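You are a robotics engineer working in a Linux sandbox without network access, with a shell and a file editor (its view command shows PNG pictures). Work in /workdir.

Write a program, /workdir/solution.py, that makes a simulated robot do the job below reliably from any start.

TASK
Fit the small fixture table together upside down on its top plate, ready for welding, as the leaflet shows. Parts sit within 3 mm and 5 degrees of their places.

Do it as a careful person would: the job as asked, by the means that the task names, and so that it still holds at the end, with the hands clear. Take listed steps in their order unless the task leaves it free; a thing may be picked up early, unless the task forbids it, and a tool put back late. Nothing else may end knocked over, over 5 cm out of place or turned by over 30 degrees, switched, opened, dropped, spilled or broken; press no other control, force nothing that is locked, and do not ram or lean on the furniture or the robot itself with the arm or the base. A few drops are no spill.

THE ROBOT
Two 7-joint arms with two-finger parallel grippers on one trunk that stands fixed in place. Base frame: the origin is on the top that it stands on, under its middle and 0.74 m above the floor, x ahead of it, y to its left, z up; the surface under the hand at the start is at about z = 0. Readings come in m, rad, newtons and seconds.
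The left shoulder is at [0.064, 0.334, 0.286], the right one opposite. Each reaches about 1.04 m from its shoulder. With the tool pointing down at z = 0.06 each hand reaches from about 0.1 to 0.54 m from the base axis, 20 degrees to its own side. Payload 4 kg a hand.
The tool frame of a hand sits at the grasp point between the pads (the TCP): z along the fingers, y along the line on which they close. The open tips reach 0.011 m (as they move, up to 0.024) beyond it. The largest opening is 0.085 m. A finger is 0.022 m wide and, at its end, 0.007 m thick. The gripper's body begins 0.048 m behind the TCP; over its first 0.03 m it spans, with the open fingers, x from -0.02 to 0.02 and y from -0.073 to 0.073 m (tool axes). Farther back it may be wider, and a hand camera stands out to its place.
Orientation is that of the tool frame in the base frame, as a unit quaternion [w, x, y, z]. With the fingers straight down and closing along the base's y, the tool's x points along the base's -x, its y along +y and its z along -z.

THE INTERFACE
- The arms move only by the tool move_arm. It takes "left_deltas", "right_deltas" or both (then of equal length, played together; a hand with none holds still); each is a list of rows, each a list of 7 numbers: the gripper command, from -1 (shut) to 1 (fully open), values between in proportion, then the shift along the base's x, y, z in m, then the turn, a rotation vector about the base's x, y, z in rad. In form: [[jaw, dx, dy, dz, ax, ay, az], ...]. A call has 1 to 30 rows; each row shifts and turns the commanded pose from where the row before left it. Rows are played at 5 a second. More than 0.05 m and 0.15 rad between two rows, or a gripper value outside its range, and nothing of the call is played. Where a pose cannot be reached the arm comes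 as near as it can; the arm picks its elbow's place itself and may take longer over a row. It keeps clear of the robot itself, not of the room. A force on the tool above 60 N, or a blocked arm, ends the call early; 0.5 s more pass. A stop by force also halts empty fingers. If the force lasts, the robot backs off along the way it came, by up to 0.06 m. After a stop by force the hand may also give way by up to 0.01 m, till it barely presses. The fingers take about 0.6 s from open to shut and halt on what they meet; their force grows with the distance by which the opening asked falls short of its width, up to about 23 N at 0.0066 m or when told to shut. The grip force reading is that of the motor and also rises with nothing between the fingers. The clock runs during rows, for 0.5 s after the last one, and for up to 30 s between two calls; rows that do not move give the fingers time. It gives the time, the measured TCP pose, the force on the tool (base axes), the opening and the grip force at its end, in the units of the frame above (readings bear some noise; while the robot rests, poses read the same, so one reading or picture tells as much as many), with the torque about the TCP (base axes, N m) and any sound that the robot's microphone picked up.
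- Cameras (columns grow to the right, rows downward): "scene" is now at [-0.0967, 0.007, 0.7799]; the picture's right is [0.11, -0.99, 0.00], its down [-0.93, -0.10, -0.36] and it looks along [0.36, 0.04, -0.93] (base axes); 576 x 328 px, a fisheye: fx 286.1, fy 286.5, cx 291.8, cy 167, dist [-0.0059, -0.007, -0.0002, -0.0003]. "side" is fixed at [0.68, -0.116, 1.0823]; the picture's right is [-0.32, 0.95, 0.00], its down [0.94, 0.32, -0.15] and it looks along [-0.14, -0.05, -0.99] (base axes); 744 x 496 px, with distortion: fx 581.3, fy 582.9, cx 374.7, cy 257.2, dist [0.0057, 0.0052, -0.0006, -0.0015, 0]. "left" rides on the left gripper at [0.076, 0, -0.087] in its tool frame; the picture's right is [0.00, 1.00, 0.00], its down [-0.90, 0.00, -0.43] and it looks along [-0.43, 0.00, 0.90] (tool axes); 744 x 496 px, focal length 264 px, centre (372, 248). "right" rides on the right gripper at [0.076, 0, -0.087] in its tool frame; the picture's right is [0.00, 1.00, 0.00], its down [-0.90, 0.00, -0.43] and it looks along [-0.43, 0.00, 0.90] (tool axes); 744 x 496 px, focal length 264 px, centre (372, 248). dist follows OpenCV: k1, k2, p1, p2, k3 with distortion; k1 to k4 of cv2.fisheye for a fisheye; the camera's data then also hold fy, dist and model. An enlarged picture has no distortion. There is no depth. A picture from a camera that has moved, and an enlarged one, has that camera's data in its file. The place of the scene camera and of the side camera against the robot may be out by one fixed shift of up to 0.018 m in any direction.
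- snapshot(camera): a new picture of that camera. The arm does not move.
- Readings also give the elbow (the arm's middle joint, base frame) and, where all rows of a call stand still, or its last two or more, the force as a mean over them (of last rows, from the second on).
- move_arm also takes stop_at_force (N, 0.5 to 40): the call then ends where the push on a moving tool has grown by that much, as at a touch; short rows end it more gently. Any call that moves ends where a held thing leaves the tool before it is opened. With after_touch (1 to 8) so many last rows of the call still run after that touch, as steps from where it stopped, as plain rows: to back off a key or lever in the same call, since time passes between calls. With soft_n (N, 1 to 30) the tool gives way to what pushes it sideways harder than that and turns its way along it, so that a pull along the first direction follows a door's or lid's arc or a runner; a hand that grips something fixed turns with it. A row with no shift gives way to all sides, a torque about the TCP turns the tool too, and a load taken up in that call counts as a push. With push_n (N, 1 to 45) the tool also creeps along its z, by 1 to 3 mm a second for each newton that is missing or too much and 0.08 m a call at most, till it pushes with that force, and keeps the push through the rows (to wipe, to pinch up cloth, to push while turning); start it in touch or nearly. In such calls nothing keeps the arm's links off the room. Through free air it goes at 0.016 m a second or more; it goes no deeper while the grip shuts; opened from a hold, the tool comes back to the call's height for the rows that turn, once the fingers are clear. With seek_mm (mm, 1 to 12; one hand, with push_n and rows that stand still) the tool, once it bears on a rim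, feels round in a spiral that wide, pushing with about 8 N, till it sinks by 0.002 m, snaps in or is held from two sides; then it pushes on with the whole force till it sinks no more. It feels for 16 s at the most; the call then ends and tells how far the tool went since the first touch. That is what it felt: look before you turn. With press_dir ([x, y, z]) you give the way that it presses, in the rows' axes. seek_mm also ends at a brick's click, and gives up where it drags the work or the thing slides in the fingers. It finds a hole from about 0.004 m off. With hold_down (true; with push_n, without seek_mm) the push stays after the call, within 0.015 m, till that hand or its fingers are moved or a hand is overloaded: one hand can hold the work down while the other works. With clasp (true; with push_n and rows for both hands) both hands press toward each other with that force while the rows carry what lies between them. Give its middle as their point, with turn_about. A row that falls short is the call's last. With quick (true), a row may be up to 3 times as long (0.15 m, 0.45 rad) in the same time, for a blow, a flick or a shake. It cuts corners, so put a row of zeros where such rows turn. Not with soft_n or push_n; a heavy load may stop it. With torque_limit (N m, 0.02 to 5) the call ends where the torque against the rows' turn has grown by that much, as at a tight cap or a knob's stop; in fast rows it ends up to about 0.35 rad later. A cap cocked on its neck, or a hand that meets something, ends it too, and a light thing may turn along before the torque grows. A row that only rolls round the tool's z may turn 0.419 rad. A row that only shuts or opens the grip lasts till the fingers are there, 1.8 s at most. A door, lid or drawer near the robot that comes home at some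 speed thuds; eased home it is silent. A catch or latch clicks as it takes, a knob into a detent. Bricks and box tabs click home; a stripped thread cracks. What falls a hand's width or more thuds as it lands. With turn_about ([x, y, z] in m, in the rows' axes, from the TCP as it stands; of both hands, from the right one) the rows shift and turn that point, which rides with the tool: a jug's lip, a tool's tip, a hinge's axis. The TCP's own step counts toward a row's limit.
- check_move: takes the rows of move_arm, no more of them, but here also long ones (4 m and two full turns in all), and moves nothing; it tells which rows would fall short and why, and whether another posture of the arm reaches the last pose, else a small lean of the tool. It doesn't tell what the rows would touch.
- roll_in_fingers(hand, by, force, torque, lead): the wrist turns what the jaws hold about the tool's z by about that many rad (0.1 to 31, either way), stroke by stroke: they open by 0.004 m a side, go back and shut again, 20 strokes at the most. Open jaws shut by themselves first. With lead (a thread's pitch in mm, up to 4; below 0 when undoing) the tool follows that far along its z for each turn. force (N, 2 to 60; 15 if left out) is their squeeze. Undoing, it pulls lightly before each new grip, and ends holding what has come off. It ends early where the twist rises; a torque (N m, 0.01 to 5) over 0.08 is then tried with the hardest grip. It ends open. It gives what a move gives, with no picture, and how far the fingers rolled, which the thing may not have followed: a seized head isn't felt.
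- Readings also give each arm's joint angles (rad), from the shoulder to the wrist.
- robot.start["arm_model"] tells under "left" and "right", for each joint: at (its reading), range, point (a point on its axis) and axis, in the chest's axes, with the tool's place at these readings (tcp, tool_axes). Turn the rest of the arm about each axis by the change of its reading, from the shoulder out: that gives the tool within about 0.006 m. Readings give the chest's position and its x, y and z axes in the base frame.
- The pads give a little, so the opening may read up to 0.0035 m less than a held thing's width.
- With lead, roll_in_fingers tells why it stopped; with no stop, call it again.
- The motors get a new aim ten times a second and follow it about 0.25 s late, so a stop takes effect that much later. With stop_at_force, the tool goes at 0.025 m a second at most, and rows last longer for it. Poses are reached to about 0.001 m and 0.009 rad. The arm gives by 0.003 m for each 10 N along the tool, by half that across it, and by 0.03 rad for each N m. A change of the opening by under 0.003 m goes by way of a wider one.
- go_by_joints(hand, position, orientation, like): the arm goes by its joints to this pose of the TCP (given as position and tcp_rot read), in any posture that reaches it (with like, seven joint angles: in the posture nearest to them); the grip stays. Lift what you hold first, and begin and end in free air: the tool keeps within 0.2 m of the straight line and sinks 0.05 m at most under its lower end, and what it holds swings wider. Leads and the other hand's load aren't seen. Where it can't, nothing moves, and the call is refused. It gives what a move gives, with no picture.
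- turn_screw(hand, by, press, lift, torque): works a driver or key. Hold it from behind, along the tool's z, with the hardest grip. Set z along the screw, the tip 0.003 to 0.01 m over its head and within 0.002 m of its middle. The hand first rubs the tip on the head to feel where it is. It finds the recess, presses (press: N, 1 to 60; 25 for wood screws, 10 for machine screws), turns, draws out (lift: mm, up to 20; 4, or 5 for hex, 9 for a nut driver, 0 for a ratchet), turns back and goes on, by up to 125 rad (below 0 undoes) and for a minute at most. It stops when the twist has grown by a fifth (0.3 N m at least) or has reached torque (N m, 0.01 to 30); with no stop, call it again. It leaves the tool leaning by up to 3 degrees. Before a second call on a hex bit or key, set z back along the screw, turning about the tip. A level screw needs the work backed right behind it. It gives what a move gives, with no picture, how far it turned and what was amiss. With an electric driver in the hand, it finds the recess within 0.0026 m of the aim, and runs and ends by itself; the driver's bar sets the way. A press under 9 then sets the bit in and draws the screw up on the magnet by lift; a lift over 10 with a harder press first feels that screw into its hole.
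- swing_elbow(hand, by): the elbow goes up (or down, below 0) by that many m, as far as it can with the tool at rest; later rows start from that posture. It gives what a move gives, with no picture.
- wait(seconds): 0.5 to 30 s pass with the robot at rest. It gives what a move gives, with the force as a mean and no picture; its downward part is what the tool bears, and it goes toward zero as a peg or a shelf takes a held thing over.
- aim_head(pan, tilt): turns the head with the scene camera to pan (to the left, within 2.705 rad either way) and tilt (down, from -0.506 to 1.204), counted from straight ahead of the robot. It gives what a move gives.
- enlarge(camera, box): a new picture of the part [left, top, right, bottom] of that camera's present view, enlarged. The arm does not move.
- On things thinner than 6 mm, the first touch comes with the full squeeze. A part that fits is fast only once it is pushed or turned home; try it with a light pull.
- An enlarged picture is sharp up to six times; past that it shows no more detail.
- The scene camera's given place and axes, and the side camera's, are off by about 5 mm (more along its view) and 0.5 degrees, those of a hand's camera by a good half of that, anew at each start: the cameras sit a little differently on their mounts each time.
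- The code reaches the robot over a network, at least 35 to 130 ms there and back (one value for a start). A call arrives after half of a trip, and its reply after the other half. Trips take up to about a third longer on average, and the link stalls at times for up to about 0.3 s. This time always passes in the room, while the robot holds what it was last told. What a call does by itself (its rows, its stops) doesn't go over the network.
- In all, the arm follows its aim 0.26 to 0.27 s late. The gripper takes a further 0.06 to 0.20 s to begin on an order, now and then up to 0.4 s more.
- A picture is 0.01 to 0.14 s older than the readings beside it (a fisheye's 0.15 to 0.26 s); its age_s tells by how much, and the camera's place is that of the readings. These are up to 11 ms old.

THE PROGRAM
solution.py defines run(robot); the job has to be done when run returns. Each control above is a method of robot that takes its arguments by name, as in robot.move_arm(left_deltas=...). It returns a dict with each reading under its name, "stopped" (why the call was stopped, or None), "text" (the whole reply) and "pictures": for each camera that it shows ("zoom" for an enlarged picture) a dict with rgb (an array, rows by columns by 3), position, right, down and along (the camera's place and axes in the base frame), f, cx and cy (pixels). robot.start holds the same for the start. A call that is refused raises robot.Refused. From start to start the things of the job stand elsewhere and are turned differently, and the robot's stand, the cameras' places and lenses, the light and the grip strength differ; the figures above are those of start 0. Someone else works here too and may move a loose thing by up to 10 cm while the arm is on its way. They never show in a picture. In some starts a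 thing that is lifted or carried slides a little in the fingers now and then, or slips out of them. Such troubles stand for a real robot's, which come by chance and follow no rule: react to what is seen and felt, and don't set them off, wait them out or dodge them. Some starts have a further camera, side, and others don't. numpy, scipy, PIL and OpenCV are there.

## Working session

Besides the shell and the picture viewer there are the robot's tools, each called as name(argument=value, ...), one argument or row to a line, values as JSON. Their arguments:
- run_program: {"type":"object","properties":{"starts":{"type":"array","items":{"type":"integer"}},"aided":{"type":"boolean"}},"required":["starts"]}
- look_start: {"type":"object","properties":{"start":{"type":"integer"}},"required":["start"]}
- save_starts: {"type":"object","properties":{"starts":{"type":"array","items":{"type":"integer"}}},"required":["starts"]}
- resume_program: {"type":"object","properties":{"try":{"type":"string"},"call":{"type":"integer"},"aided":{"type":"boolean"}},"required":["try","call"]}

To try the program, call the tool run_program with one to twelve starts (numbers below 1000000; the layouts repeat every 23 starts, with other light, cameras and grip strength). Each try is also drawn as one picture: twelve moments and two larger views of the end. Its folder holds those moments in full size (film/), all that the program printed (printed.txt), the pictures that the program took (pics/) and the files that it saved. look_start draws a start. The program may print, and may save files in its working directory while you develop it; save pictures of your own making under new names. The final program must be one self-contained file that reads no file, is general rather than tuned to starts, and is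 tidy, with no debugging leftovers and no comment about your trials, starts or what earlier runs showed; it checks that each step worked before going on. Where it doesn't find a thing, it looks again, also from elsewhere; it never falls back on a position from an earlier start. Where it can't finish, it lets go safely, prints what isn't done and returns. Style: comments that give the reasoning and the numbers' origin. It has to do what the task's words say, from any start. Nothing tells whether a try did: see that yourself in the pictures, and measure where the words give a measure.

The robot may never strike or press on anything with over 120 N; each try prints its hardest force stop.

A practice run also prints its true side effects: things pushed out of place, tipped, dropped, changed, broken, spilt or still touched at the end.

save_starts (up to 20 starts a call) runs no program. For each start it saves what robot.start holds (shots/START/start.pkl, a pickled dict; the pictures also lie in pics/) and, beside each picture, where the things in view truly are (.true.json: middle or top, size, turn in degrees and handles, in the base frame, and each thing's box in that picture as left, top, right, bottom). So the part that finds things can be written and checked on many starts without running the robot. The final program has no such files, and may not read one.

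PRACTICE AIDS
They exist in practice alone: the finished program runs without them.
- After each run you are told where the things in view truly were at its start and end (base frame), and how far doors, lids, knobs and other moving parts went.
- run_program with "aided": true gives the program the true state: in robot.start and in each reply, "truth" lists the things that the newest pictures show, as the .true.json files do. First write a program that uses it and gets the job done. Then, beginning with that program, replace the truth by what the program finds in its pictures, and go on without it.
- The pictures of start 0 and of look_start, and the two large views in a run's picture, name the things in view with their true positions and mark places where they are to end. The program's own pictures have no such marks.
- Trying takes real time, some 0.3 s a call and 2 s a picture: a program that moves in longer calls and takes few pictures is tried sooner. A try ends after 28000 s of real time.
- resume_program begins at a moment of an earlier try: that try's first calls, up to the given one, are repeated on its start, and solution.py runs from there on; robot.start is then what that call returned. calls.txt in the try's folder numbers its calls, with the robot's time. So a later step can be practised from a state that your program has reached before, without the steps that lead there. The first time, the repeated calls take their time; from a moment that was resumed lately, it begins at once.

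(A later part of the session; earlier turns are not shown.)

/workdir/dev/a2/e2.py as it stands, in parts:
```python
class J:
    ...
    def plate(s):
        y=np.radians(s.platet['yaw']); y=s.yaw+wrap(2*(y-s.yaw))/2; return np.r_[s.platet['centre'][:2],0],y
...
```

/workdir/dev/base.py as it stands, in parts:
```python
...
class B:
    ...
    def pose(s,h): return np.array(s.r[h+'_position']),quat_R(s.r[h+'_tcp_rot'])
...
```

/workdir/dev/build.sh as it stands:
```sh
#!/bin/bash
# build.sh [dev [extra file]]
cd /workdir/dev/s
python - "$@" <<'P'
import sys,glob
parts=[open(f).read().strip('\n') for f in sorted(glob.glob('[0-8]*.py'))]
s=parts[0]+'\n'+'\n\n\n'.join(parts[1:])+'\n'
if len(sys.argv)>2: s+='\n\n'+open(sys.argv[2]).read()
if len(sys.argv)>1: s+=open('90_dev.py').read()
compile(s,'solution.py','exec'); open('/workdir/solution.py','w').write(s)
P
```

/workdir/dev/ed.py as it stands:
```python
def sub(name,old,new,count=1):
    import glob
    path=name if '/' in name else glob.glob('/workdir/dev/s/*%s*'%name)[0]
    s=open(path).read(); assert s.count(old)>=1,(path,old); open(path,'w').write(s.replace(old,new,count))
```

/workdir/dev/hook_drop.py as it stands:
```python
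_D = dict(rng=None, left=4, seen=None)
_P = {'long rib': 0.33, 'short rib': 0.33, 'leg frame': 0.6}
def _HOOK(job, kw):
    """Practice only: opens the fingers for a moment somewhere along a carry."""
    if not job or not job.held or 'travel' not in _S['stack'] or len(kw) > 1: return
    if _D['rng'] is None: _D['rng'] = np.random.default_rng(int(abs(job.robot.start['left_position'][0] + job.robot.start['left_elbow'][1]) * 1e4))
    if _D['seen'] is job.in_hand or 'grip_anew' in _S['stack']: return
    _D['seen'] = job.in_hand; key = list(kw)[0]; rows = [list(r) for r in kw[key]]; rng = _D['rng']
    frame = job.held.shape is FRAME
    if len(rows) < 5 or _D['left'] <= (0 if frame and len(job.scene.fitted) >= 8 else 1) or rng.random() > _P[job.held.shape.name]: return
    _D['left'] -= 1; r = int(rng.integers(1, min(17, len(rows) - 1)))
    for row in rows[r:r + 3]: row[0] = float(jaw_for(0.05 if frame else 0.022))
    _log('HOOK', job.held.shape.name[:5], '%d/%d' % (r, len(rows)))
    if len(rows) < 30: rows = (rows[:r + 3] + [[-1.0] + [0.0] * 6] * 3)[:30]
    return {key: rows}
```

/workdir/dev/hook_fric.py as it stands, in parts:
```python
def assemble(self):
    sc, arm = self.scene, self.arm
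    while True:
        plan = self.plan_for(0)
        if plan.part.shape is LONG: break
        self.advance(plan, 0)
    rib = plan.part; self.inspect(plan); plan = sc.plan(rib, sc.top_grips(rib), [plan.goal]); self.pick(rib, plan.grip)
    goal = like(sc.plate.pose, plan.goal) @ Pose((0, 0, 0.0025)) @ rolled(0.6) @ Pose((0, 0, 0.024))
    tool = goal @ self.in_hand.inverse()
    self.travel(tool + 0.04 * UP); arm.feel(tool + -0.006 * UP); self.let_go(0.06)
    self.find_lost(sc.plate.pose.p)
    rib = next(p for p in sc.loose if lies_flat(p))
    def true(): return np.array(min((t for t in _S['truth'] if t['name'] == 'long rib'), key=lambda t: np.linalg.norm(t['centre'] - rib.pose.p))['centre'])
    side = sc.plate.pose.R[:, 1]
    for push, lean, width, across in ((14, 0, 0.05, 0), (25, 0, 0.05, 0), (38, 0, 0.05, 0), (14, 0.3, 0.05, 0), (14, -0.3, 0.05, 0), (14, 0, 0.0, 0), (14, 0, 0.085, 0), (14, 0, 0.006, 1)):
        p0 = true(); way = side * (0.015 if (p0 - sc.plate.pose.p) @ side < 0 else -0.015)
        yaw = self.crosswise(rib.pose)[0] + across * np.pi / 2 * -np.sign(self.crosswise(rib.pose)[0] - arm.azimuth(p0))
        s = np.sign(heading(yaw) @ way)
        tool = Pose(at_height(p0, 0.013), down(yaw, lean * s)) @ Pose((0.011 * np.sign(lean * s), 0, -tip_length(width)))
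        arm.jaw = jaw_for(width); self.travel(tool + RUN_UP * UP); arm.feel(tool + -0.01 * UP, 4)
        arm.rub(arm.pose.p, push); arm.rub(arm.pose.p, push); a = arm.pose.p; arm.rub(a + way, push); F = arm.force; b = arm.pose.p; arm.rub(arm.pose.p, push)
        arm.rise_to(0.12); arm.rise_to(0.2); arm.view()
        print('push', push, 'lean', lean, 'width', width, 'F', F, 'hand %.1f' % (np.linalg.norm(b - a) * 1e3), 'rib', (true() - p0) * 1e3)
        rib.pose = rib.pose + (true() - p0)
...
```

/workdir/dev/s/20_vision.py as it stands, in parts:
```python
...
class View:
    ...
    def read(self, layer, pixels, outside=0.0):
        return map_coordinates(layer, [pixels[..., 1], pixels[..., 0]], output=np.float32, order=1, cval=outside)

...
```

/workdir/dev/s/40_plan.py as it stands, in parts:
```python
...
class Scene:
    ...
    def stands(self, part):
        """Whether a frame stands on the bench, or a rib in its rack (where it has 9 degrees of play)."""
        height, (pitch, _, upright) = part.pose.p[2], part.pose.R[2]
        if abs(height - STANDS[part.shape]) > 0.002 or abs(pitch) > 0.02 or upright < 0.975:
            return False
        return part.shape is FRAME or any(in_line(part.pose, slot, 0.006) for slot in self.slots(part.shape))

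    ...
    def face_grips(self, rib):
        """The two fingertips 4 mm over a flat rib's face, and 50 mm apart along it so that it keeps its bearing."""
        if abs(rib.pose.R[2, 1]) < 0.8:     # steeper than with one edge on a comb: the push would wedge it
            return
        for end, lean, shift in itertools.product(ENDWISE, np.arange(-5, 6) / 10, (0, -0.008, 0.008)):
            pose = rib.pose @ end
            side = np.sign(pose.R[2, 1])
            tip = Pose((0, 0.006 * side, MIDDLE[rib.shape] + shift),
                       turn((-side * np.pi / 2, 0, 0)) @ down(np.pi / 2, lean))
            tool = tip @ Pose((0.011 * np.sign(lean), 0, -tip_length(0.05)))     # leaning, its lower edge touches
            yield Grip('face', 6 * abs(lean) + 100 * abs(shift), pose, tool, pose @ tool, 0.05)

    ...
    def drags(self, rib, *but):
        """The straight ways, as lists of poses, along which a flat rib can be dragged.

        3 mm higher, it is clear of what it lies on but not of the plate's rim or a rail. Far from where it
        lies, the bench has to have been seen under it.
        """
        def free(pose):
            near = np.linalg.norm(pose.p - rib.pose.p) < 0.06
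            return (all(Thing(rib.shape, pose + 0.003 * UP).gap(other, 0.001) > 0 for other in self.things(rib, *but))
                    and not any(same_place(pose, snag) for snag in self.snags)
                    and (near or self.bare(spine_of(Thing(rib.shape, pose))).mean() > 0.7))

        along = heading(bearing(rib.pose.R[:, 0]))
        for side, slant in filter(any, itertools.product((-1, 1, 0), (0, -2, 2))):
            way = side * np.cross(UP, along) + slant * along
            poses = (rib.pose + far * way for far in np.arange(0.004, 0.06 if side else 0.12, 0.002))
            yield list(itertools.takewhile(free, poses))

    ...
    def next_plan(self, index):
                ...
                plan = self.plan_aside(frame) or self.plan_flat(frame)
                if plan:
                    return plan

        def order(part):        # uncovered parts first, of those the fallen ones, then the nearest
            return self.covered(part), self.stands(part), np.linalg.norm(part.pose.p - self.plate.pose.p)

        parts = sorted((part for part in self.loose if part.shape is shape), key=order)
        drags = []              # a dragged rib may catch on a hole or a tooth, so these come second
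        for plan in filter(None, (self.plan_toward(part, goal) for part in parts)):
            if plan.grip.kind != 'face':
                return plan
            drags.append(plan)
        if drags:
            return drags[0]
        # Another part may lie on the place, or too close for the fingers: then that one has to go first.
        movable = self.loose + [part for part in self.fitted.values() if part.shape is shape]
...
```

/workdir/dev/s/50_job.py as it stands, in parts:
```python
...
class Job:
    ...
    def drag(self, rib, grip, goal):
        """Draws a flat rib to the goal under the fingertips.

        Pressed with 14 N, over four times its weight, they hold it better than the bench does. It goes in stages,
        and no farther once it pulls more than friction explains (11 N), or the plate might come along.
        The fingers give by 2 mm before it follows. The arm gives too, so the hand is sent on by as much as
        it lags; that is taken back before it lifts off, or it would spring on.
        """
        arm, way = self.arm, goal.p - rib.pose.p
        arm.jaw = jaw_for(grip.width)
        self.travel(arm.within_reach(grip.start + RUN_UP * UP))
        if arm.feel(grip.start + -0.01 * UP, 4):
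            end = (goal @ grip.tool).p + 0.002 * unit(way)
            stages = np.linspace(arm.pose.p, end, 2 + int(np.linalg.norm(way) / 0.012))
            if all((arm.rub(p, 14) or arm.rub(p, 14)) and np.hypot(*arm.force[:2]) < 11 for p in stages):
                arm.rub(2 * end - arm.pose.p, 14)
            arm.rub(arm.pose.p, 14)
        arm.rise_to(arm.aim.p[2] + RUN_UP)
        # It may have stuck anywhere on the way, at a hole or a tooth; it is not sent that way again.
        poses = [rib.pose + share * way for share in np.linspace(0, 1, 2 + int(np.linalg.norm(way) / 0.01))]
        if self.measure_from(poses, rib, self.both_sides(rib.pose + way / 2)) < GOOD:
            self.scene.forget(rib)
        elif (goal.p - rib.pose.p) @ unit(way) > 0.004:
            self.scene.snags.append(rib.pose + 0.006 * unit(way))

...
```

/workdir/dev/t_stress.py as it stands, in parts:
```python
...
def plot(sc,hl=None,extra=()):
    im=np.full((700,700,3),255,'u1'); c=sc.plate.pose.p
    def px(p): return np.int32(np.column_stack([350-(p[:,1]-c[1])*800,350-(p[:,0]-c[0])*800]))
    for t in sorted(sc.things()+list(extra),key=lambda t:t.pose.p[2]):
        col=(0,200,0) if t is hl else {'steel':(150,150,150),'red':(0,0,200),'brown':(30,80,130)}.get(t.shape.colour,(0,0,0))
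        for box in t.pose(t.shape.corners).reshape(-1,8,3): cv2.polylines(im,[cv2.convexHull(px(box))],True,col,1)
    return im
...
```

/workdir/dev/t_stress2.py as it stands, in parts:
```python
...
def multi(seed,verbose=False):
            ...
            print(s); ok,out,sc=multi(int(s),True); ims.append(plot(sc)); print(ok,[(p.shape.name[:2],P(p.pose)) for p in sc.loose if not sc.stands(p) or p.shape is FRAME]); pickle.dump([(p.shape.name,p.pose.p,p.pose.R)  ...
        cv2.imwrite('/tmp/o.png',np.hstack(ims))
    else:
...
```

run_program(
  starts=[14,4],
  aided=true,
)

```text
start 14: the program ran to its end; ended at 266 s after 170 calls; force stops 0; side effects: none; picture: runs/034_start14/film.png
truly, at the start (base frame, m): long rib middle [0.817, 0.175, 0.024], turned -90.0 degrees; short rib middle [0.217, 0.135, 0.024], turned -90.0 degrees; long rib middle [0.772, 0.175, 0.024], turned -90.0 degrees; short rib middle [0.172, 0.135, 0.024], turned -90.0 degrees; long rib middle [0.727, 0.175, 0.024], turned -90.0 degrees; short rib middle [0.127, 0.135, 0.024], turned -90.0 degrees; long rib middle [0.682, 0.175, 0.024], turned -90.0 degrees; short rib middle [0.082, 0.135, 0.024], turned -90.0 degrees; red leg frame middle [0.546, 0.324, 0.058], turned 148.0 degrees; red leg frame middle [0.332, 0.328, 0.058], turned 164.0 degrees; leaflet middle [0.578, -0.115, 0.133], turned -172.0 degrees; slotted top plate middle [0.45, 0.135, 0.003], turned -180.0 degrees
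truly, at the end (base frame, m): long rib middle [0.817, 0.175, 0.024], turned -90.0 degrees; short rib middle [0.217, 0.135, 0.024], turned -90.0 degrees; long rib middle [0.772, 0.175, 0.024], turned -90.0 degrees; short rib middle [0.172, 0.135, 0.024], turned -90.0 degrees; long rib middle [0.727, 0.175, 0.024], turned -90.0 degrees; short rib middle [0.127, 0.135, 0.024], turned -90.0 degrees; long rib middle [0.455, 0.127, 0.007], turned -2.0 degrees; short rib middle [0.082, 0.135, 0.024], turned -90.0 degrees; red leg frame middle [0.546, 0.324, 0.058], turned 148.0 degrees; red leg frame middle [0.301, 0.312, 0.058], turned -150.0 degrees; slotted top plate middle [0.45, 0.135, 0.003], turned -180.0 degrees; leaflet middle [0.578, -0.115, 0.133], turned -172.0 degrees
push 14 lean 0 width 0.05 F [-0.6 -7.8 14.6] hand 8.8 rib [1. 6. 0.]
push 25 lean 0 width 0.05 F [ -3.7 -12.6  23.7] hand 3.9 rib [0. 0. 0.]
push 38 lean 0 width 0.05 F [-5.4 -6.8 38.7] hand 7.1 rib [5. 5. 0.]
push 14 lean 0.3 width 0.05 F [-2.3 -8.7 14.5] hand 7.0 rib [0. 0. 0.]
push 14 lean -0.3 width 0.05 F [-0.4  0.9  1.2] hand 1.9 rib [0. 0. 0.]
push 14 lean 0 width 0.0 F [-0.8 -7.7 14.9] hand 7.7 rib [0. 1. 0.]
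push 14 lean 0 width 0.085 F [-1.3 -7.8 13.3] hand 8.1 rib [0. 1. 0.]
push 14 lean 0 width 0.006 F [-3.3 -6.3 13.6] hand 8.9 rib [0. 0. 0.]
All ten parts are seen at their places.

start 4: the program ran to its end; ended at 262 s after 154 calls; force stops 0; side effects: none; picture: runs/034_start4/film.png
truly, at the start (base frame, m): long rib middle [0.817, 0.175, 0.024], turned -90.0 degrees; short rib middle [0.217, 0.135, 0.024], turned -90.0 degrees; long rib middle [0.772, 0.175, 0.024], turned -90.0 degrees; short rib middle [0.172, 0.135, 0.024], turned -90.0 degrees; long rib middle [0.728, 0.175, 0.024], turned -90.0 degrees; short rib middle [0.127, 0.135, 0.024], turned -90.0 degrees; long rib middle [0.683, 0.175, 0.024], turned -90.0 degrees; short rib middle [0.083, 0.135, 0.024], turned -90.0 degrees; red leg frame middle [0.503, 0.317, 0.058], turned 178.0 degrees; red leg frame middle [0.226, 0.281, 0.058], turned 174.0 degrees; leaflet middle [0.452, -0.182, 0.133], turned -169.0 degrees; slotted top plate middle [0.45, 0.135, 0.003], turned -180.0 degrees
truly, at the end (base frame, m): long rib middle [0.817, 0.175, 0.024], turned -90.0 degrees; short rib middle [0.217, 0.135, 0.024], turned -90.0 degrees; long rib middle [0.772, 0.175, 0.024], turned -90.0 degrees; short rib middle [0.172, 0.135, 0.024], turned -90.0 degrees; long rib middle [0.728, 0.175, 0.024], turned -90.0 degrees; short rib middle [0.127, 0.135, 0.024], turned -90.0 degrees; long rib middle [0.45, 0.12, 0.007], turned 0.0 degrees; short rib middle [0.083, 0.135, 0.024], turned -90.0 degrees; red leg frame middle [0.503, 0.317, 0.058], turned 178.0 degrees; red leg frame middle [0.226, 0.281, 0.058], turned 174.0 degrees; slotted top plate middle [0.45, 0.135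, 0.003], turned -180.0 degrees; leaflet middle [0.452, -0.182, 0.133], turned -169.0 degrees
push 14 lean 0 width 0.05 F [-0.7 -8.3 14.6] hand 7.6 rib [0. 0. 0.]
push 25 lean 0 width 0.05 F [ -3.9 -13.   25.3] hand 2.6 rib [0. 0. 0.]
push 38 lean 0 width 0.05 F [ -6.9 -15.5  37.5] hand 0.7 rib [0. 0. 0.]
push 14 lean 0.3 width 0.05 F [-1.4 -7.2 13.9] hand 8.8 rib [0. 7. 0.]
push 14 lean -0.3 width 0.05 F [-1.3 -9.6 15.9] hand 8.9 rib [0. 0. 0.]
push 14 lean 0 width 0.0 F [-2.2 -9.5 15.1] hand 7.4 rib [0. 0. 0.]
push 14 lean 0 width 0.085 F [-0.8 -8.2 14.3] hand 7.8 rib [0. 0. 0.]
push 14 lean 0 width 0.006 F [-1.9 -6.5 12.1] hand 8.6 rib [0. 0. 0.]
All ten parts are seen at their places.
```

```bash
cd /workdir && python - <<'P'
s=open('dev/hook_fric.py').read()
import re
s=re.sub(r"for push, lean, width, across in .*:\n","for push, lean, width, across in ((14, 0, 0.05, 0), (22, 0, 0.05, 0), (22, 0, 0.05, 0), (30, 0, 0.05, 0), (30, 0, 0.05, 0), (38, 0, 0.05, 0), (38, 0, 0.05, 0)):\n",s)
s=s.replace("way = side * (0.015 if (p0 - sc.plate.pose.p) @ side < 0 else -0.015)","way = side * (0.016 + 0.0005 * push) * (1 if (p0 - sc.plate.pose.p) @ side < 0 else -1)")
open('dev/hook_fric.py','w').write(s)
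P
dev/build.sh dev /workdir/dev/hook_fric.py
```

```text
(no output)
```

run_program(
  starts=[14,4],
  aided=true,
)

```text
start 14: the program ran to its end; ended at 278 s after 165 calls; force stops 0; side effects: none; picture: runs/035_start14/film.png
truly, at the start (base frame, m): long rib middle [0.817, 0.175, 0.024], turned -90.0 degrees; short rib middle [0.217, 0.135, 0.024], turned -90.0 degrees; long rib middle [0.772, 0.175, 0.024], turned -90.0 degrees; short rib middle [0.172, 0.135, 0.024], turned -90.0 degrees; long rib middle [0.727, 0.175, 0.024], turned -90.0 degrees; short rib middle [0.127, 0.135, 0.024], turned -90.0 degrees; long rib middle [0.682, 0.175, 0.024], turned -90.0 degrees; short rib middle [0.082, 0.135, 0.024], turned -90.0 degrees; red leg frame middle [0.546, 0.324, 0.058], turned 148.0 degrees; red leg frame middle [0.332, 0.328, 0.058], turned 164.0 degrees; leaflet middle [0.578, -0.115, 0.133], turned -172.0 degrees; slotted top plate middle [0.45, 0.135, 0.003], turned -180.0 degrees
truly, at the end (base frame, m): long rib middle [0.817, 0.175, 0.024], turned -90.0 degrees; short rib middle [0.217, 0.135, 0.024], turned -90.0 degrees; long rib middle [0.772, 0.175, 0.024], turned -90.0 degrees; short rib middle [0.172, 0.135, 0.024], turned -90.0 degrees; long rib middle [0.727, 0.175, 0.024], turned -90.0 degrees; short rib middle [0.127, 0.135, 0.024], turned -90.0 degrees; long rib middle [0.45, 0.124, 0.007], turned 0.0 degrees; short rib middle [0.082, 0.135, 0.024], turned -90.0 degrees; red leg frame middle [0.546, 0.324, 0.058], turned 148.0 degrees; red leg frame middle [0.302, 0.312, 0.058], turned -150.0 degrees; slotted top plate middle [0.45, 0.135, 0.003], turned -180.0 degrees; leaflet middle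 [0.578, -0.115, 0.133], turned -172.0 degrees
push 14 lean 0 width 0.05 F [-0.1 -0.2 -0.2] hand 3.4 rib [1. 3. 0.]
push 22 lean 0 width 0.05 F [ -1.1 -10.8  21.1] hand 18.9 rib [1. 6. 0.]
push 22 lean 0 width 0.05 F [ 0.  -8.7 19. ] hand 20.1 rib [0. 0. 0.]
push 30 lean 0 width 0.05 F [-0.1 -4.   6.3] hand 35.6 rib [0. 0. 0.]
push 30 lean 0 width 0.05 F [ 0.8 -2.   8.5] hand 34.7 rib [0. 1. 0.]
push 38 lean 0 width 0.05 F [-6.7 -3.9 37.5] hand 49.6 rib [0. 0. 0.]
push 38 lean 0 width 0.05 F [-6.  -4.5 39.7] hand 48.9 rib [0. 0. 0.]
All ten parts are seen at their places.

start 4: the program ran to its end; ended at 268 s after 149 calls; force stops 0; side effects: none; picture: runs/035_start4/film.png
truly, at the start (base frame, m): long rib middle [0.817, 0.175, 0.024], turned -90.0 degrees; short rib middle [0.217, 0.135, 0.024], turned -90.0 degrees; long rib middle [0.772, 0.175, 0.024], turned -90.0 degrees; short rib middle [0.172, 0.135, 0.024], turned -90.0 degrees; long rib middle [0.728, 0.175, 0.024], turned -90.0 degrees; short rib middle [0.127, 0.135, 0.024], turned -90.0 degrees; long rib middle [0.683, 0.175, 0.024], turned -90.0 degrees; short rib middle [0.083, 0.135, 0.024], turned -90.0 degrees; red leg frame middle [0.503, 0.317, 0.058], turned 178.0 degrees; red leg frame middle [0.226, 0.281, 0.058], turned 174.0 degrees; leaflet middle [0.452, -0.182, 0.133], turned -169.0 degrees; slotted top plate middle [0.45, 0.135, 0.003], turned -180.0 degrees
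truly, at the end (base frame, m): long rib middle [0.817, 0.175, 0.024], turned -90.0 degrees; short rib middle [0.217, 0.135, 0.024], turned -90.0 degrees; long rib middle [0.772, 0.175, 0.024], turned -90.0 degrees; short rib middle [0.172, 0.135, 0.024], turned -90.0 degrees; long rib middle [0.728, 0.175, 0.024], turned -90.0 degrees; short rib middle [0.127, 0.135, 0.024], turned -90.0 degrees; long rib middle [0.453, 0.118, 0.007], turned 0.0 degrees; short rib middle [0.083, 0.135, 0.024], turned -90.0 degrees; red leg frame middle [0.503, 0.317, 0.058], turned 178.0 degrees; red leg frame middle [0.226, 0.281, 0.058], turned 174.0 degrees; slotted top plate middle [0.45, 0.135, 0.003], turned 180.0 degrees; leaflet middle [0.452, -0.182, 0.133], turned -169.0 degrees
push 14 lean 0 width 0.05 F [-0.5  0.7  1. ] hand 11.6 rib [2. 7. 0.]
push 22 lean 0 width 0.05 F [ 1.1 -8.3 19.9] hand 21.2 rib [0. 0. 0.]
push 22 lean 0 width 0.05 F [-2.6 -8.3 21.6] hand 19.9 rib [0. 1. 0.]
push 30 lean 0 width 0.05 F [ 2.4 -4.3 29.3] hand 26.3 rib [-1.  0.  0.]
push 30 lean 0 width 0.05 F [0.8 1.3 2. ] hand 5.3 rib [0. 0. 0.]
push 38 lean 0 width 0.05 F [-1.1 -6.8 31. ] hand 43.1 rib [ 0. -1.  0.]
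push 38 lean 0 width 0.05 F [-3.8 -6.8 33.1] hand 44.7 rib [ 1. -1.  0.]
All ten parts are seen at their places.
```

```bash
cd /workdir && python - <<'P'
exec(open('/workdir/dev/ed.py').read())
sub('plan','''        if abs(rib.pose.R[2, 1]) < 0.8:     # steeper than with one edge on a comb: the push would wedge it
            return
''','')
sub('plan','''        3 mm higher, it is clear of what it lies on but not of the plate's rim or a rail. Far from where it
        lies, the bench has to have been seen under it.
        """
''','''        Only the bench's wood holds it less than the fingertips do, so there are none for a rib on the plate
        (with its middle 7 mm high) or on a rack. 3 mm higher, it is clear of what it lies on but not of the
        plate's rim or a rail. Far from where it lies, the bench has to have been seen under it.
        """
        if rib.pose.p[2] > 0.0065:
            return

''')
sub('plan',"drags = []              # a dragged rib may catch on a hole or a tooth, so these come second","drags = []              # a dragged rib may not follow, so these come second")
sub('job',"# It may have stuck anywhere on the way, at a hole or a tooth; it is not sent that way again.","# It may have stuck anywhere on the way; then it is not sent that way again.")
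P
sed -n 1,60p dev/t_stress.py
(OMP_NUM_THREADS=1 timeout 560 python dev/t_stress2.py 0 200 > /tmp/a.txt 2>&1 &  OMP_NUM_THREADS=1 timeout 560 python dev/t_stress2.py 200 400 > /tmp/b.txt 2>&1; wait); cat /tmp/a.txt /tmp/b.txt | wc -l;  grep -hv True /tmp/a.txt /tmp/b.txt | cut -c1-220
```

```text
exec(open('/workdir/dev/t_plan.py').read().split("if __name__")[0])
import copy
def drop(sc,part,xy,yaw,side):
    """Quasi-static rest of a part dropped flat from above."""
    part.pose=level((*xy,0.2),yaw)@rolled(side*np.pi/2)
    for it in range(4):
        shape,pose=part.shape,part.pose; side=np.sign(pose.R[2,1])
        face=np.array([(x,-side*shape.high[1],z) for (x0,x1),_,(z0,z1) in shape.boxes for x in np.arange(x0+0.0002,x1,0.002) for z in np.linspace(z0+0.0002,z1-0.0002,8)])
        above=pose(face); h=above[:,2].copy(); above[:,2]=0.25
        free=np.min([o.meets(above,above*(1,1,0)) for o in sc.things(part) if o not in sc.fixed],axis=0)
        gaps=h-0.25*(1-free); terms=np.column_stack([np.ones(len(face)),face[:,0],face[:,2]])
        s=linprog([-1,0,-MIDDLE[shape]],A_ub=terms,b_ub=gaps,bounds=(None,None)).x
        if s is None or abs(s[2])>0.8 or abs(s[1])>0.5: return False
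        part.pose=(pose+-s[0]*UP).nudged([0,0,0,side*s[2],0,-side*s[1]])
    return np.abs(s).max()<0.01 and abs(part.pose.R[2,1])>0.8 and all(part.gap(o)>0.003 for o in sc.fixed)
def clone(sc):
    s=copy.copy(sc); s.loose=[Thing(p.shape,p.pose) for p in sc.loose]; s.fitted={k:Thing(p.shape,p.pose) for k,p in sc.fitted.items()}; return s
_B={}
def stages(run):
    if run in _B: return _B[run]
    job,L=setup(run); e=next(x for x in L if 'inspect' in x['tag']); j=job_of(run,e); sc=j.scene; sc.ground=job.scene.ground; j.arm.fence=job.arm.fence
    for r in sc.racks.values(): r.pose=level(at_height(r.pose.p,0),bearing(r.pose.R[:,0]))
    out={}
    while len(sc.fitted)<10:
        idx=len(sc.fitted); pl=sc.next_plan(idx); fit_=np.linalg.norm(pl.goal.p-sc.place(idx).p)<0.001
        sc.forget(pl.part)
        if fit_: out[idx]=(clone(sc),pl.part.pose,pl.goal); sc.fitted[idx]=pl.part
        else: sc.loose.append(pl.part)
        pl.part.pose=pl.goal
    _B[run]=out; return out
RUNS=['020_start%d'%k for k in (0,1,2,5,6,8,9,10,11,12)]+['017_start7','019_start22']
def case(seed,idxs=range(8)):
    rng=np.random.default_rng(seed); run=RUNS[seed%len(RUNS)]; idx=int(rng.choice(list(idxs))); base,a,b=stages(run)[idx]
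    for _ in range(50):
        sc=clone(base); t=rng.uniform(0,1); part=Thing(PLACES[idx][0],a)
        ya,yb=bearing(a.R[:,0]),bearing(b.R[:,0]); dy=wrap(2*(yb-ya))/2*rng.choice([1,-1] if abs(abs(wrap(2*(yb-ya))/2)-np.pi/2)<0.1 else [1])
        xy=(a.p+t*(b.p-a.p))[:2]+rng.normal(0,0.02,2); yaw=ya+np.clip(2*t-1,0,1)*dy+rng.normal(0,0.17)
        if drop(sc,part,xy,yaw,rng.choice([-1,1])): sc.loose.append(part); return run,idx,sc,part
    return None
def plot(sc,hl=None,extra=()):
    im=np.full((700,700,3),255,'u1'); c=sc.plate.pose.p
    def px(p): return np.int32(np.column_stack([350-(p[:,1]-c[1])*800,350-(p[:,0]-c[0])*800]))
    for t in sorted(sc.things()+list(extra),key=lambda t:t.pose.p[2]):
        col=(0,200,0) if t is hl else {'steel':(150,150,150),'red':(0,0,200),'brown':(30,80,130)}.get(t.shape.colour,(0,0,0))
        for box in t.pose(t.shape.corners).reshape(-1,8,3): cv2.polylines(im,[cv2.convexHull(px(box))],True,col,1)
    return im
if __name__=='__main__':
    lo,hi=int(sys.argv[1]),int(sys.argv[2]); bad=[]; n=0; idxs=range(8,10) if 'frames' in sys.argv else range(8)
    for seed in range(lo,hi):
        c=case(seed,idxs)
        if not c: continue
        run,idx,sc,part=c; p0=P(part.pose); n+=1; c0=time.process_time(); ok,out=play(sc,4 if idx<4 else 8 if idx<8 else 10,True)
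        if not ok: bad.append(seed)
        if not ok or 'v' in sys.argv or len(out)>9: print(seed,run,idx,p0,ok,' '.join(out),'cpu %.0f'%(time.process_time()-c0),flush=True)
    print('bad',len(bad),'of',n,bad)
156
26 False sh:top!(drop) sh:top!(drop) sh:top! sh:top!(drop) NO PLAN 7 cpu 22
27 False lo:top!(drop) lo:top!(drop) lo:top!(drop) lo:side lo:top! NO PLAN 1 cpu 32
42 False lo:top!(drop) lo:top! lo:top! NO PLAN 2 cpu 70
278 False sh:top!(drop) sh:top! sh:top! sh:top! sh:top!(drop) sh:side(drop) NO PLAN 7 cpu 5
285 False sh:top!(drop) sh:top!(drop) sh:top!(drop) sh:side* sh:top! NO PLAN 6 cpu 11
```

```bash
cd /workdir && cat > /tmp/c.py <<'P'
import sys; A=sys.argv[1:]; sys.argv=['x','0','0']
exec(open('/workdir/dev/t_stress2.py').read().split("if __name__=='__main__':\n    if sys")[0])
ims=[]
for s in A:
    ok,out,sc=multi(int(s)); im=plot(sc)
    for p in sc.loose:
        if not sc.stands(p): im=np.minimum(im,plot(sc,p))
    im=im[60:660,100:600].copy(); cv2.putText(im,s,(5,20),0,0.7,(0,0,0),2); ims.append(im); print(s,ok,out,[(p.shape.name[:2],P(p.pose)) for p in sc.loose if not sc.stands(p)])
while len(ims)%3: ims.append(ims[0]*0+255)
cv2.imwrite('/tmp/o.png',np.vstack([np.hstack(ims[i:i+3]) for i in range(0,len(ims),3)]))
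P
OMP_NUM_THREADS=1 timeout 560 python /tmp/c.py 26 27 42 278 285
```

```text
26 False ['sh:top!(drop)', 'sh:top!(drop)', 'sh:top!', 'sh:top!(drop)', 'NO PLAN 7'] [('sh', '(0.041 0.177 0.002 y90 t90)')]
27 False ['lo:top!(drop)', 'lo:top!(drop)', 'lo:top!(drop)', 'lo:side', 'lo:top!', 'NO PLAN 1'] [('lo', '(0.679 0.161 0.020 y92 t90)'), ('lo', '(0.737 0.203 0.020 y89 t90)'), ('lo', '(0.450 0.135 0.007 y0 t90)')]
42 False ['lo:top!(drop)', 'lo:top!', 'lo:top!', 'NO PLAN 2'] [('lo', '(0.702 0.136 0.028 y88 t90)')]
278 False ['sh:top!(drop)', 'sh:top!', 'sh:top!', 'sh:top!', 'sh:top!(drop)', 'sh:side(drop)', 'NO PLAN 7'] [('sh', '(0.111 0.170 0.017 y71 t88)')]
285 False ['sh:top!(drop)', 'sh:top!(drop)', 'sh:top!(drop)', 'sh:side*', 'sh:top!', 'NO PLAN 6'] [('sh', '(0.161 0.119 0.020 y90 t90)'), ('sh', '(0.155 0.186 0.024 y91 t90)')]
```

View /tmp/o.png

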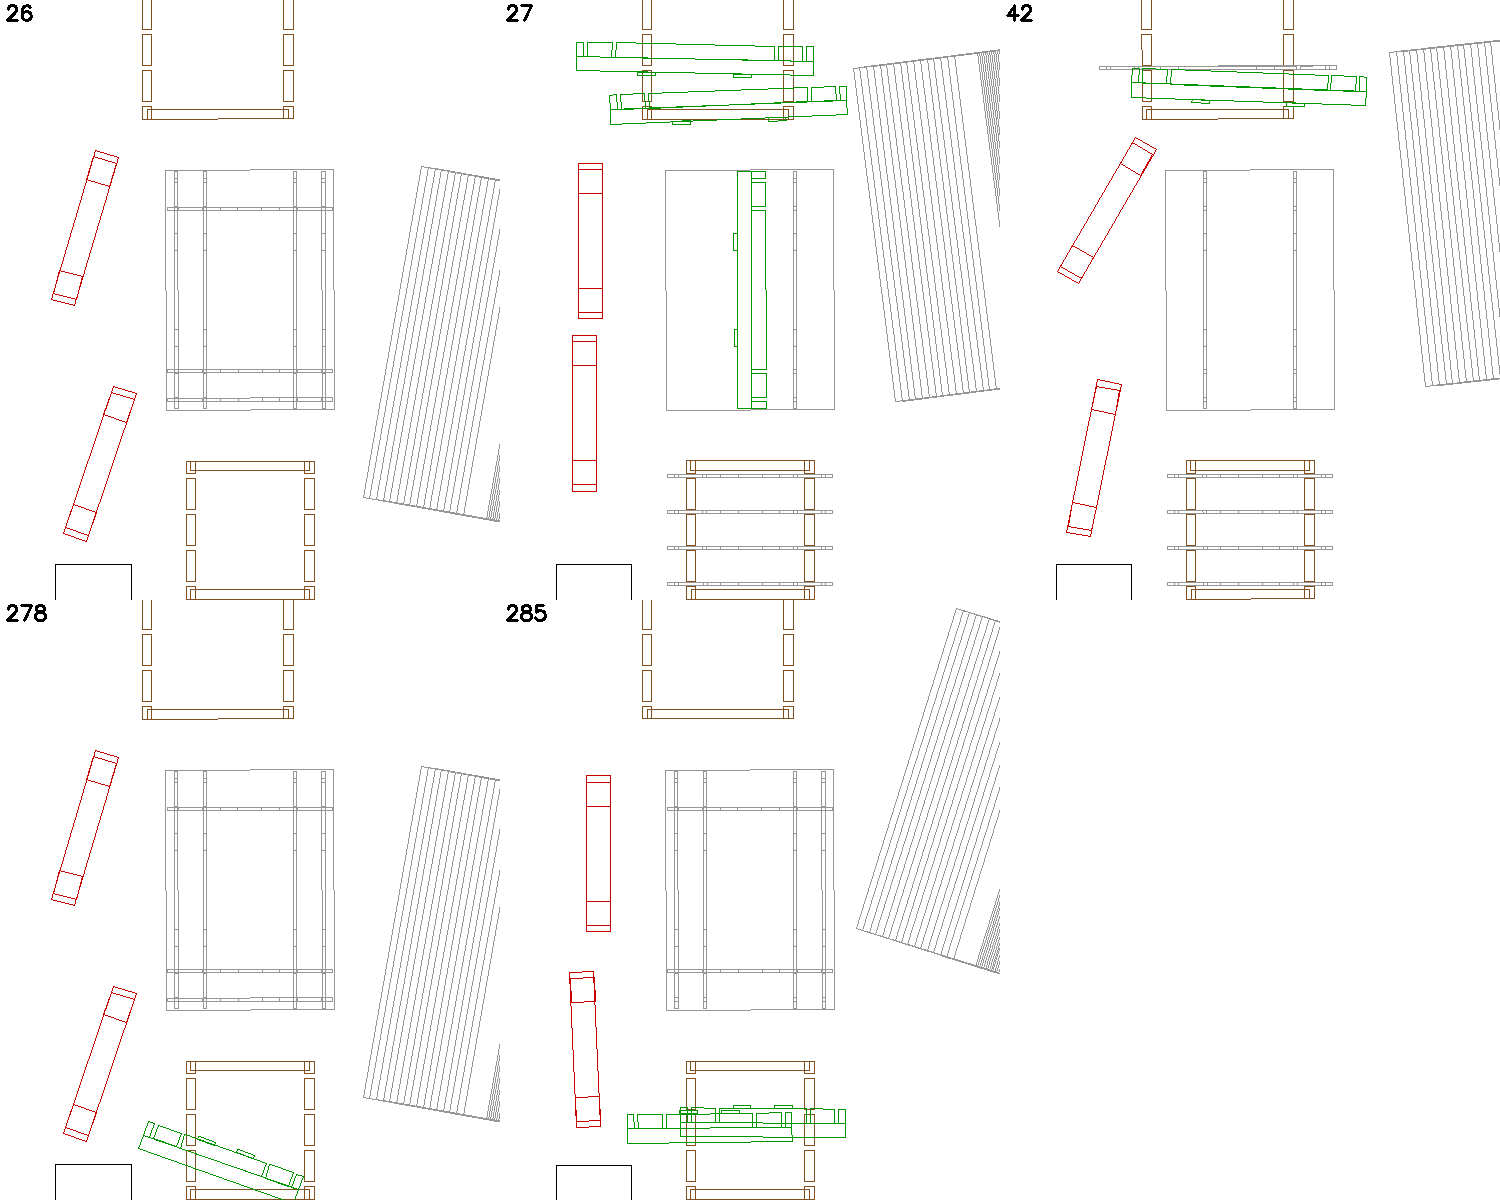

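```bash
cd /workdir && dev/build.sh dev /workdir/dev/hook_move.py
```

```text
(no output)
```

run_program(
  starts=[0,3,7,11,14,22],
  aided=true,
)

```text
start 0: the program ran to its end; ended at 708 s after 517 calls; force stops 0; side effects: none; picture: runs/036_start0/film.png
truly, at the start (base frame, m): long rib middle [0.702, -0.454, 0.024], turned -135.0 degrees; short rib middle [0.249, -0.058, 0.024], turned -135.0 degrees; long rib middle [0.67, -0.422, 0.024], turned -135.0 degrees; short rib middle [0.217, -0.026, 0.024], turned -135.0 degrees; long rib middle [0.638, -0.39, 0.024], turned -135.0 degrees; short rib middle [0.186, 0.005, 0.024], turned -135.0 degrees; long rib middle [0.606, -0.359, 0.024], turned -135.0 degrees; short rib middle [0.154, 0.037, 0.024], turned -135.0 degrees; red leg frame middle [0.559, -0.111, 0.058], turned 121.0 degrees; red leg frame middle [0.299, 0.136, 0.058], turned 120.0 degrees; leaflet middle [0.294, -0.53, 0.133], turned 123.0 degrees; slotted top plate middle [0.414, -0.223, 0.003], turned 135.0 degrees
truly, at the end (base frame, m): long rib middle [0.348, -0.287, 0.021], turned -45.0 degrees; short rib middle [0.485, -0.294, 0.021], turned -135.0 degrees; long rib middle [0.478, -0.157, 0.021], turned 135.0 degrees; short rib middle [0.341, -0.151, 0.021], turned -135.0 degrees; long rib middle [0.374, -0.262, 0.021], turned 135.0 degrees; short rib middle [0.511, -0.319, 0.021], turned -135.0 degrees; long rib middle [0.453, -0.182, 0.021], turned 135.0 degrees; short rib middle [0.316, -0.126, 0.021], turned -135.0 degrees; red leg frame middle [0.498, -0.308, 0.063], turned -135.0 degrees; red leg frame middle [0.328, -0.138, 0.063], turned 45.0 degrees; slotted top plate middle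 [0.414, -0.223, 0.003], turned 135.0 degrees; leaflet middle [0.294, -0.53, 0.133], turned 123.0 degrees
All ten parts are seen at their places.

start 3: the program ran to its end; ended at 559 s after 408 calls; force stops 0; side effects: none; picture: runs/036_start3/film.png
truly, at the start (base frame, m): long rib middle [0.817, 0.175, 0.024], turned -90.0 degrees; short rib middle [0.217, 0.135, 0.024], turned -90.0 degrees; long rib middle [0.772, 0.175, 0.024], turned -90.0 degrees; short rib middle [0.172, 0.135, 0.024], turned -90.0 degrees; long rib middle [0.727, 0.175, 0.024], turned -90.0 degrees; short rib middle [0.127, 0.135, 0.024], turned -90.0 degrees; long rib middle [0.682, 0.175, 0.024], turned -90.0 degrees; short rib middle [0.082, 0.135, 0.024], turned -90.0 degrees; red leg frame middle [0.558, 0.319, 0.058], turned 13.0 degrees; red leg frame middle [0.321, 0.323, 0.058], turned 18.0 degrees; leaflet middle [0.477, -0.129, 0.133], turned 177.0 degrees; slotted top plate middle [0.45, 0.135, 0.003], turned -180.0 degrees
truly, at the end (base frame, m): long rib middle [0.45, 0.227, 0.021], turned 180.0 degrees; short rib middle [0.348, 0.135, 0.021], turned -90.0 degrees; long rib middle [0.45, 0.043, 0.021], turned 0.0 degrees; short rib middle [0.552, 0.135, 0.021], turned -90.0 degrees; long rib middle [0.45, 0.192, 0.021], turned 0.0 degrees; short rib middle [0.313, 0.135, 0.021], turned -90.0 degrees; long rib middle [0.45, 0.079, 0.021], turned 0.0 degrees; short rib middle [0.587, 0.135, 0.021], turned -90.0 degrees; red leg frame middle [0.33, 0.135, 0.063], turned -90.0 degrees; red leg frame middle [0.569, 0.135, 0.063], turned -90.0 degrees; slotted top plate middle [0.45, 0.135, 0.003], turned -180.0 degrees; leaflet middle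 [0.477, -0.129, 0.133], turned 177.0 degrees
All ten parts are seen at their places.

start 7: the program ran to its end; ended at 622 s after 468 calls; force stops 0; side effects: none; picture: runs/036_start7/film.png
truly, at the start (base frame, m): long rib middle [0.182, -0.065, 0.024], turned 135.0 degrees; short rib middle [0.578, 0.387, 0.024], turned 135.0 degrees; long rib middle [0.214, -0.034, 0.024], turned 135.0 degrees; short rib middle [0.61, 0.419, 0.024], turned 135.0 degrees; long rib middle [0.246, -0.002, 0.024], turned 135.0 degrees; short rib middle [0.642, 0.451, 0.024], turned 135.0 degrees; long rib middle [0.278, 0.03, 0.024], turned 135.0 degrees; short rib middle [0.673, 0.483, 0.024], turned 135.0 degrees; red leg frame middle [0.543, 0.117, 0.058], turned -130.0 degrees; red leg frame middle [0.755, 0.314, 0.058], turned 55.0 degrees; slotted top plate middle [0.414, 0.223, 0.003], turned 45.0 degrees; leaflet middle [0.287, 0.526, 0.133], turned 31.0 degrees
truly, at the end (base frame, m): long rib middle [0.349, 0.288, 0.021], turned -135.0 degrees; short rib middle [0.342, 0.151, 0.021], turned 135.0 degrees; long rib middle [0.479, 0.158, 0.021], turned -135.0 degrees; short rib middle [0.485, 0.294, 0.021], turned 135.0 degrees; long rib middle [0.374, 0.263, 0.021], turned -135.0 degrees; short rib middle [0.317, 0.126, 0.021], turned 135.0 degrees; long rib middle [0.454, 0.183, 0.021], turned -135.0 degrees; short rib middle [0.511, 0.32, 0.021], turned 135.0 degrees; red leg frame middle [0.329, 0.139, 0.063], turned 135.0 degrees; red leg frame middle [0.497, 0.307, 0.063], turned -45.0 degrees; slotted top plate middle [0.414, 0.223, 0.003], turned 45.0 degrees; leaflet middle [0.287, 0.526, 0.133], turned 31.0 degrees
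All ten parts are seen at their places.

start 11: the program ran to its end; ended at 620 s after 463 calls; force stops 0; side effects: none; picture: runs/036_start11/film.png
truly, at the start (base frame, m): long rib middle [0.817, 0.175, 0.024], turned -90.0 degrees; short rib middle [0.217, 0.135, 0.024], turned -90.0 degrees; long rib middle [0.772, 0.175, 0.024], turned -90.0 degrees; short rib middle [0.172, 0.135, 0.024], turned -90.0 degrees; long rib middle [0.727, 0.175, 0.024], turned -90.0 degrees; short rib middle [0.127, 0.135, 0.024], turned -90.0 degrees; long rib middle [0.682, 0.175, 0.024], turned -90.0 degrees; short rib middle [0.082, 0.135, 0.024], turned -90.0 degrees; red leg frame middle [0.642, 0.19, 0.058], turned 89.0 degrees; red leg frame middle [0.239, 0.303, 0.058], turned 13.0 degrees; leaflet middle [0.565, -0.142, 0.133], turned -174.0 degrees; slotted top plate middle [0.45, 0.135, 0.003], turned -180.0 degrees
truly, at the end (base frame, m): long rib middle [0.45, 0.227, 0.021], turned -180.0 degrees; short rib middle [0.349, 0.135, 0.021], turned -90.0 degrees; long rib middle [0.45, 0.043, 0.021], turned 0.0 degrees; short rib middle [0.551, 0.135, 0.021], turned -90.0 degrees; long rib middle [0.45, 0.191, 0.021], turned 0.0 degrees; short rib middle [0.313, 0.135, 0.021], turned -90.0 degrees; long rib middle [0.45, 0.078, 0.021], turned 0.0 degrees; short rib middle [0.587, 0.135, 0.021], turned -90.0 degrees; red leg frame middle [0.331, 0.134, 0.063], turned 90.0 degrees; red leg frame middle [0.57, 0.134, 0.063], turned -90.0 degrees; slotted top plate middle [0.45, 0.135, 0.003], turned 180.0 degrees; leaflet middle [0.565, -0.142, 0.133], turned -174.0 degrees
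All ten parts are seen at their places.

start 14: the program ran to its end; ended at 535 s after 412 calls; force stops 0; side effects: none; picture: runs/036_start14/film.png
truly, at the start (base frame, m): long rib middle [0.817, 0.175, 0.024], turned -90.0 degrees; short rib middle [0.217, 0.135, 0.024], turned -90.0 degrees; long rib middle [0.772, 0.175, 0.024], turned -90.0 degrees; short rib middle [0.172, 0.135, 0.024], turned -90.0 degrees; long rib middle [0.727, 0.175, 0.024], turned -90.0 degrees; short rib middle [0.127, 0.135, 0.024], turned -90.0 degrees; long rib middle [0.682, 0.175, 0.024], turned -90.0 degrees; short rib middle [0.082, 0.135, 0.024], turned -90.0 degrees; red leg frame middle [0.546, 0.324, 0.058], turned 148.0 degrees; red leg frame middle [0.332, 0.328, 0.058], turned 164.0 degrees; leaflet middle [0.578, -0.115, 0.133], turned -172.0 degrees; slotted top plate middle [0.45, 0.135, 0.003], turned -180.0 degrees
truly, at the end (base frame, m): long rib middle [0.45, 0.227, 0.021], turned 180.0 degrees; short rib middle [0.349, 0.135, 0.021], turned -90.0 degrees; long rib middle [0.45, 0.043, 0.021], turned 0.0 degrees; short rib middle [0.552, 0.135, 0.021], turned -90.0 degrees; long rib middle [0.45, 0.191, 0.021], turned 0.0 degrees; short rib middle [0.313, 0.135, 0.021], turned -90.0 degrees; long rib middle [0.45, 0.078, 0.021], turned 0.0 degrees; short rib middle [0.587, 0.135, 0.021], turned -90.0 degrees; red leg frame middle [0.57, 0.136, 0.063], turned 90.0 degrees; red leg frame middle [0.33, 0.135, 0.063], turned 90.0 degrees; slotted top plate middle [0.45, 0.135, 0.003], turned 180.0 degrees; leaflet middle [0.578, -0.115, 0.133], turned -172.0 degrees
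All ten parts are seen at their places.

start 22: the program ran to its end; ended at 577 s after 411 calls; force stops 0; side effects: none; picture: runs/036_start22/film.png
truly, at the start (base frame, m): long rib middle [0.817, 0.175, 0.024], turned -90.0 degrees; short rib middle [0.217, 0.135, 0.024], turned -90.0 degrees; long rib middle [0.772, 0.175, 0.024], turned -90.0 degrees; short rib middle [0.172, 0.135, 0.024], turned -90.0 degrees; long rib middle [0.728, 0.175, 0.024], turned -90.0 degrees; short rib middle [0.127, 0.135, 0.024], turned -90.0 degrees; long rib middle [0.683, 0.175, 0.024], turned -90.0 degrees; short rib middle [0.083, 0.135, 0.024], turned -90.0 degrees; red leg frame middle [0.376, 0.327, 0.058], turned 31.0 degrees; red leg frame middle [0.254, 0.248, 0.058], turned 89.0 degrees; leaflet middle [0.348, -0.156, 0.133], turned -171.0 degrees; slotted top plate middle [0.45, 0.135, 0.003], turned -180.0 degrees
truly, at the end (base frame, m): long rib middle [0.45, 0.227, 0.021], turned 180.0 degrees; short rib middle [0.348, 0.135, 0.021], turned -90.0 degrees; long rib middle [0.45, 0.043, 0.021], turned 0.0 degrees; short rib middle [0.551, 0.135, 0.021], turned 90.0 degrees; long rib middle [0.45, 0.191, 0.021], turned 0.0 degrees; short rib middle [0.313, 0.135, 0.021], turned 90.0 degrees; long rib middle [0.45, 0.078, 0.021], turned 0.0 degrees; short rib middle [0.587, 0.135, 0.021], turned -90.0 degrees; red leg frame middle [0.33, 0.134, 0.063], turned -90.0 degrees; red leg frame middle [0.569, 0.134, 0.063], turned 90.0 degrees; slotted top plate middle [0.45, 0.135, 0.003], turned 180.0 degrees; leaflet middle [0.348, -0.156, 0.133], turned -171.0 degrees
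All ten parts are seen at their places.
```

```bash
cd /workdir; python dev/brief.py 036 | cut -c1-1300
```

```text
036_start0 noview#19 | 0#31 HOOK frame-before 56 mm#31 LOST#43 fallenl moved#56 | 0#56 aside skimT | 0#70 w2 | 1#101 w0 | 2#129 HOOK plate-pick 69 mm#138 caught w9 | 3#173 !!drop#184 LOST#185 fallenl | 3#198 aside | 3#217 anew w1 | 4#266 w2 | 5#296 w2 | 6#327 HOOK plate-pick 67 mm#336 caught w9 | 7#371 w0 | 8#400 HOOK frame-after 73 mm#405 BLOCKED#409 | 8#409 LOST#417 fallenl moved#430 | 8#430 w4 | 9#464 HOOK frame-after 55 mm#468 BLOCKED#472 | 9#472 noview#477 moved#477 | 9#477 moved#485 | 9#485 w1 END t708.3 cpu112
036_start3 | 0#35 HOOK frame-after 59 mm#39 BLOCKED#43 | 0#43 LOST#51 fallenl moved#64 | 0#64 aside skimT | 0#78 w0 | 1#106 HOOK plate-pick 54 mm#115 w0 | 2#138 w0 | 3#166 w0 | 4#195 w0 | 5#223 w0 | 6#251 w0 | 7#279 w0 | 8#308 HOOK frame-after 89 mm#312 !!drop#316 LOST#317 fallenl | 8#330 w0 HOOK plate-between 73 mm#358 | 9#358 HOOK frame-before 75 mm#358 LOST#366 fallenl moved#378 | 9#378 w0 END t558.6 cpu102
036_start7 noview#19 | 0#31 HOOK frame-before 67 mm#31 LOST#43 fallenl moved#55 | 0#55 aside skimT | 0#69 caught w9 | 1#109 w0 | 2#137 caught w13 HOOK plate-between 71 mm#182 | 3#182 w0 | 4#214 w0 | 5#242 w0 | 6#270 w4 HOOK plate-between 58 mm#303 | 7#303 w0 | 8#335 HOOK frame-after 70 mm#339 BLOCKED#343 | 8#343 LOST#351 fallenl moved#363 | 8#363 w0 | 9#391 HOOK frame-after 60 mm#395 BLOCKED#399 | 9#399 moved#407 | 9#407 w9F anew w0 END t622.4 cpu85
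036_start11 | 0#35 aside skimF | 0#49 w9F anew w2 | 1#111 w0 | 2#140 w1 HOOK plate-between 68 mm#169 | 3#169 w0 | 4#201 w0 HOOK plate-between 76 mm#229 | 5#229 w9F anew w1 | 6#294 w0 | 7#323 w0 | 8#351 HOOK frame-after 63 mm#356 !!drop#360 LOST#361 fallenl | 8#375 w0 | 9#403 HOOK frame-after 66 mm#407 BLOCKED#411 | 9#411 LOST#420 fallenl moved#433 | 9#433 w0 END t620.2 cpu82
036_start14 | 0#35 HOOK frame-after 89 mm#39 !!drop#43 LOST#44 fallenl | 0#56 aside skimT | 0#70 w0 | 1#98 w0 | 2#126 HOOK plate-pick 62 mm#135 w1 | 3#159 w0 | 4#188 HOOK plate-pick 60 mm#197 w1 | 5#221 w2 | 6#251 w0 | 7#279 w3 | 8#311 HOOK frame-after 50 mm#315 BLOCKED#319 | 8#319 w3 doubt | 9#359 HOOK frame-before 85 mm#359 LOST#371 fallenl moved#383 | 9#383 w0 END t534.8 cpu92
036_start22 | 0#35 aside skimF | 0#49 w0 | 1#78 w0 | 2#106 HOOK plate-pick 70 mm#115 NOTRACK#119 w0 | 3#142 w0 | 4#170 w0 | 5#198 w0 | 6#226 w0 HOOK plate-between 50 mm#255 | 7#255 w0 | 8#288 HOOK frame-before 89 mm#288 LOST#300 fallenl moved#314 | 8#314 w0 | 9#343 HOOK frame-after 76 mm#348 BLOCKED#352 | 9#352 LOST#360 fallenl doubt moved#381 | 9#381 w0 END t577.3 cpu84
```

```bash
cd /workdir && dev/build.sh dev /workdir/dev/hook_drop.py
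```

```text
(no output)
```

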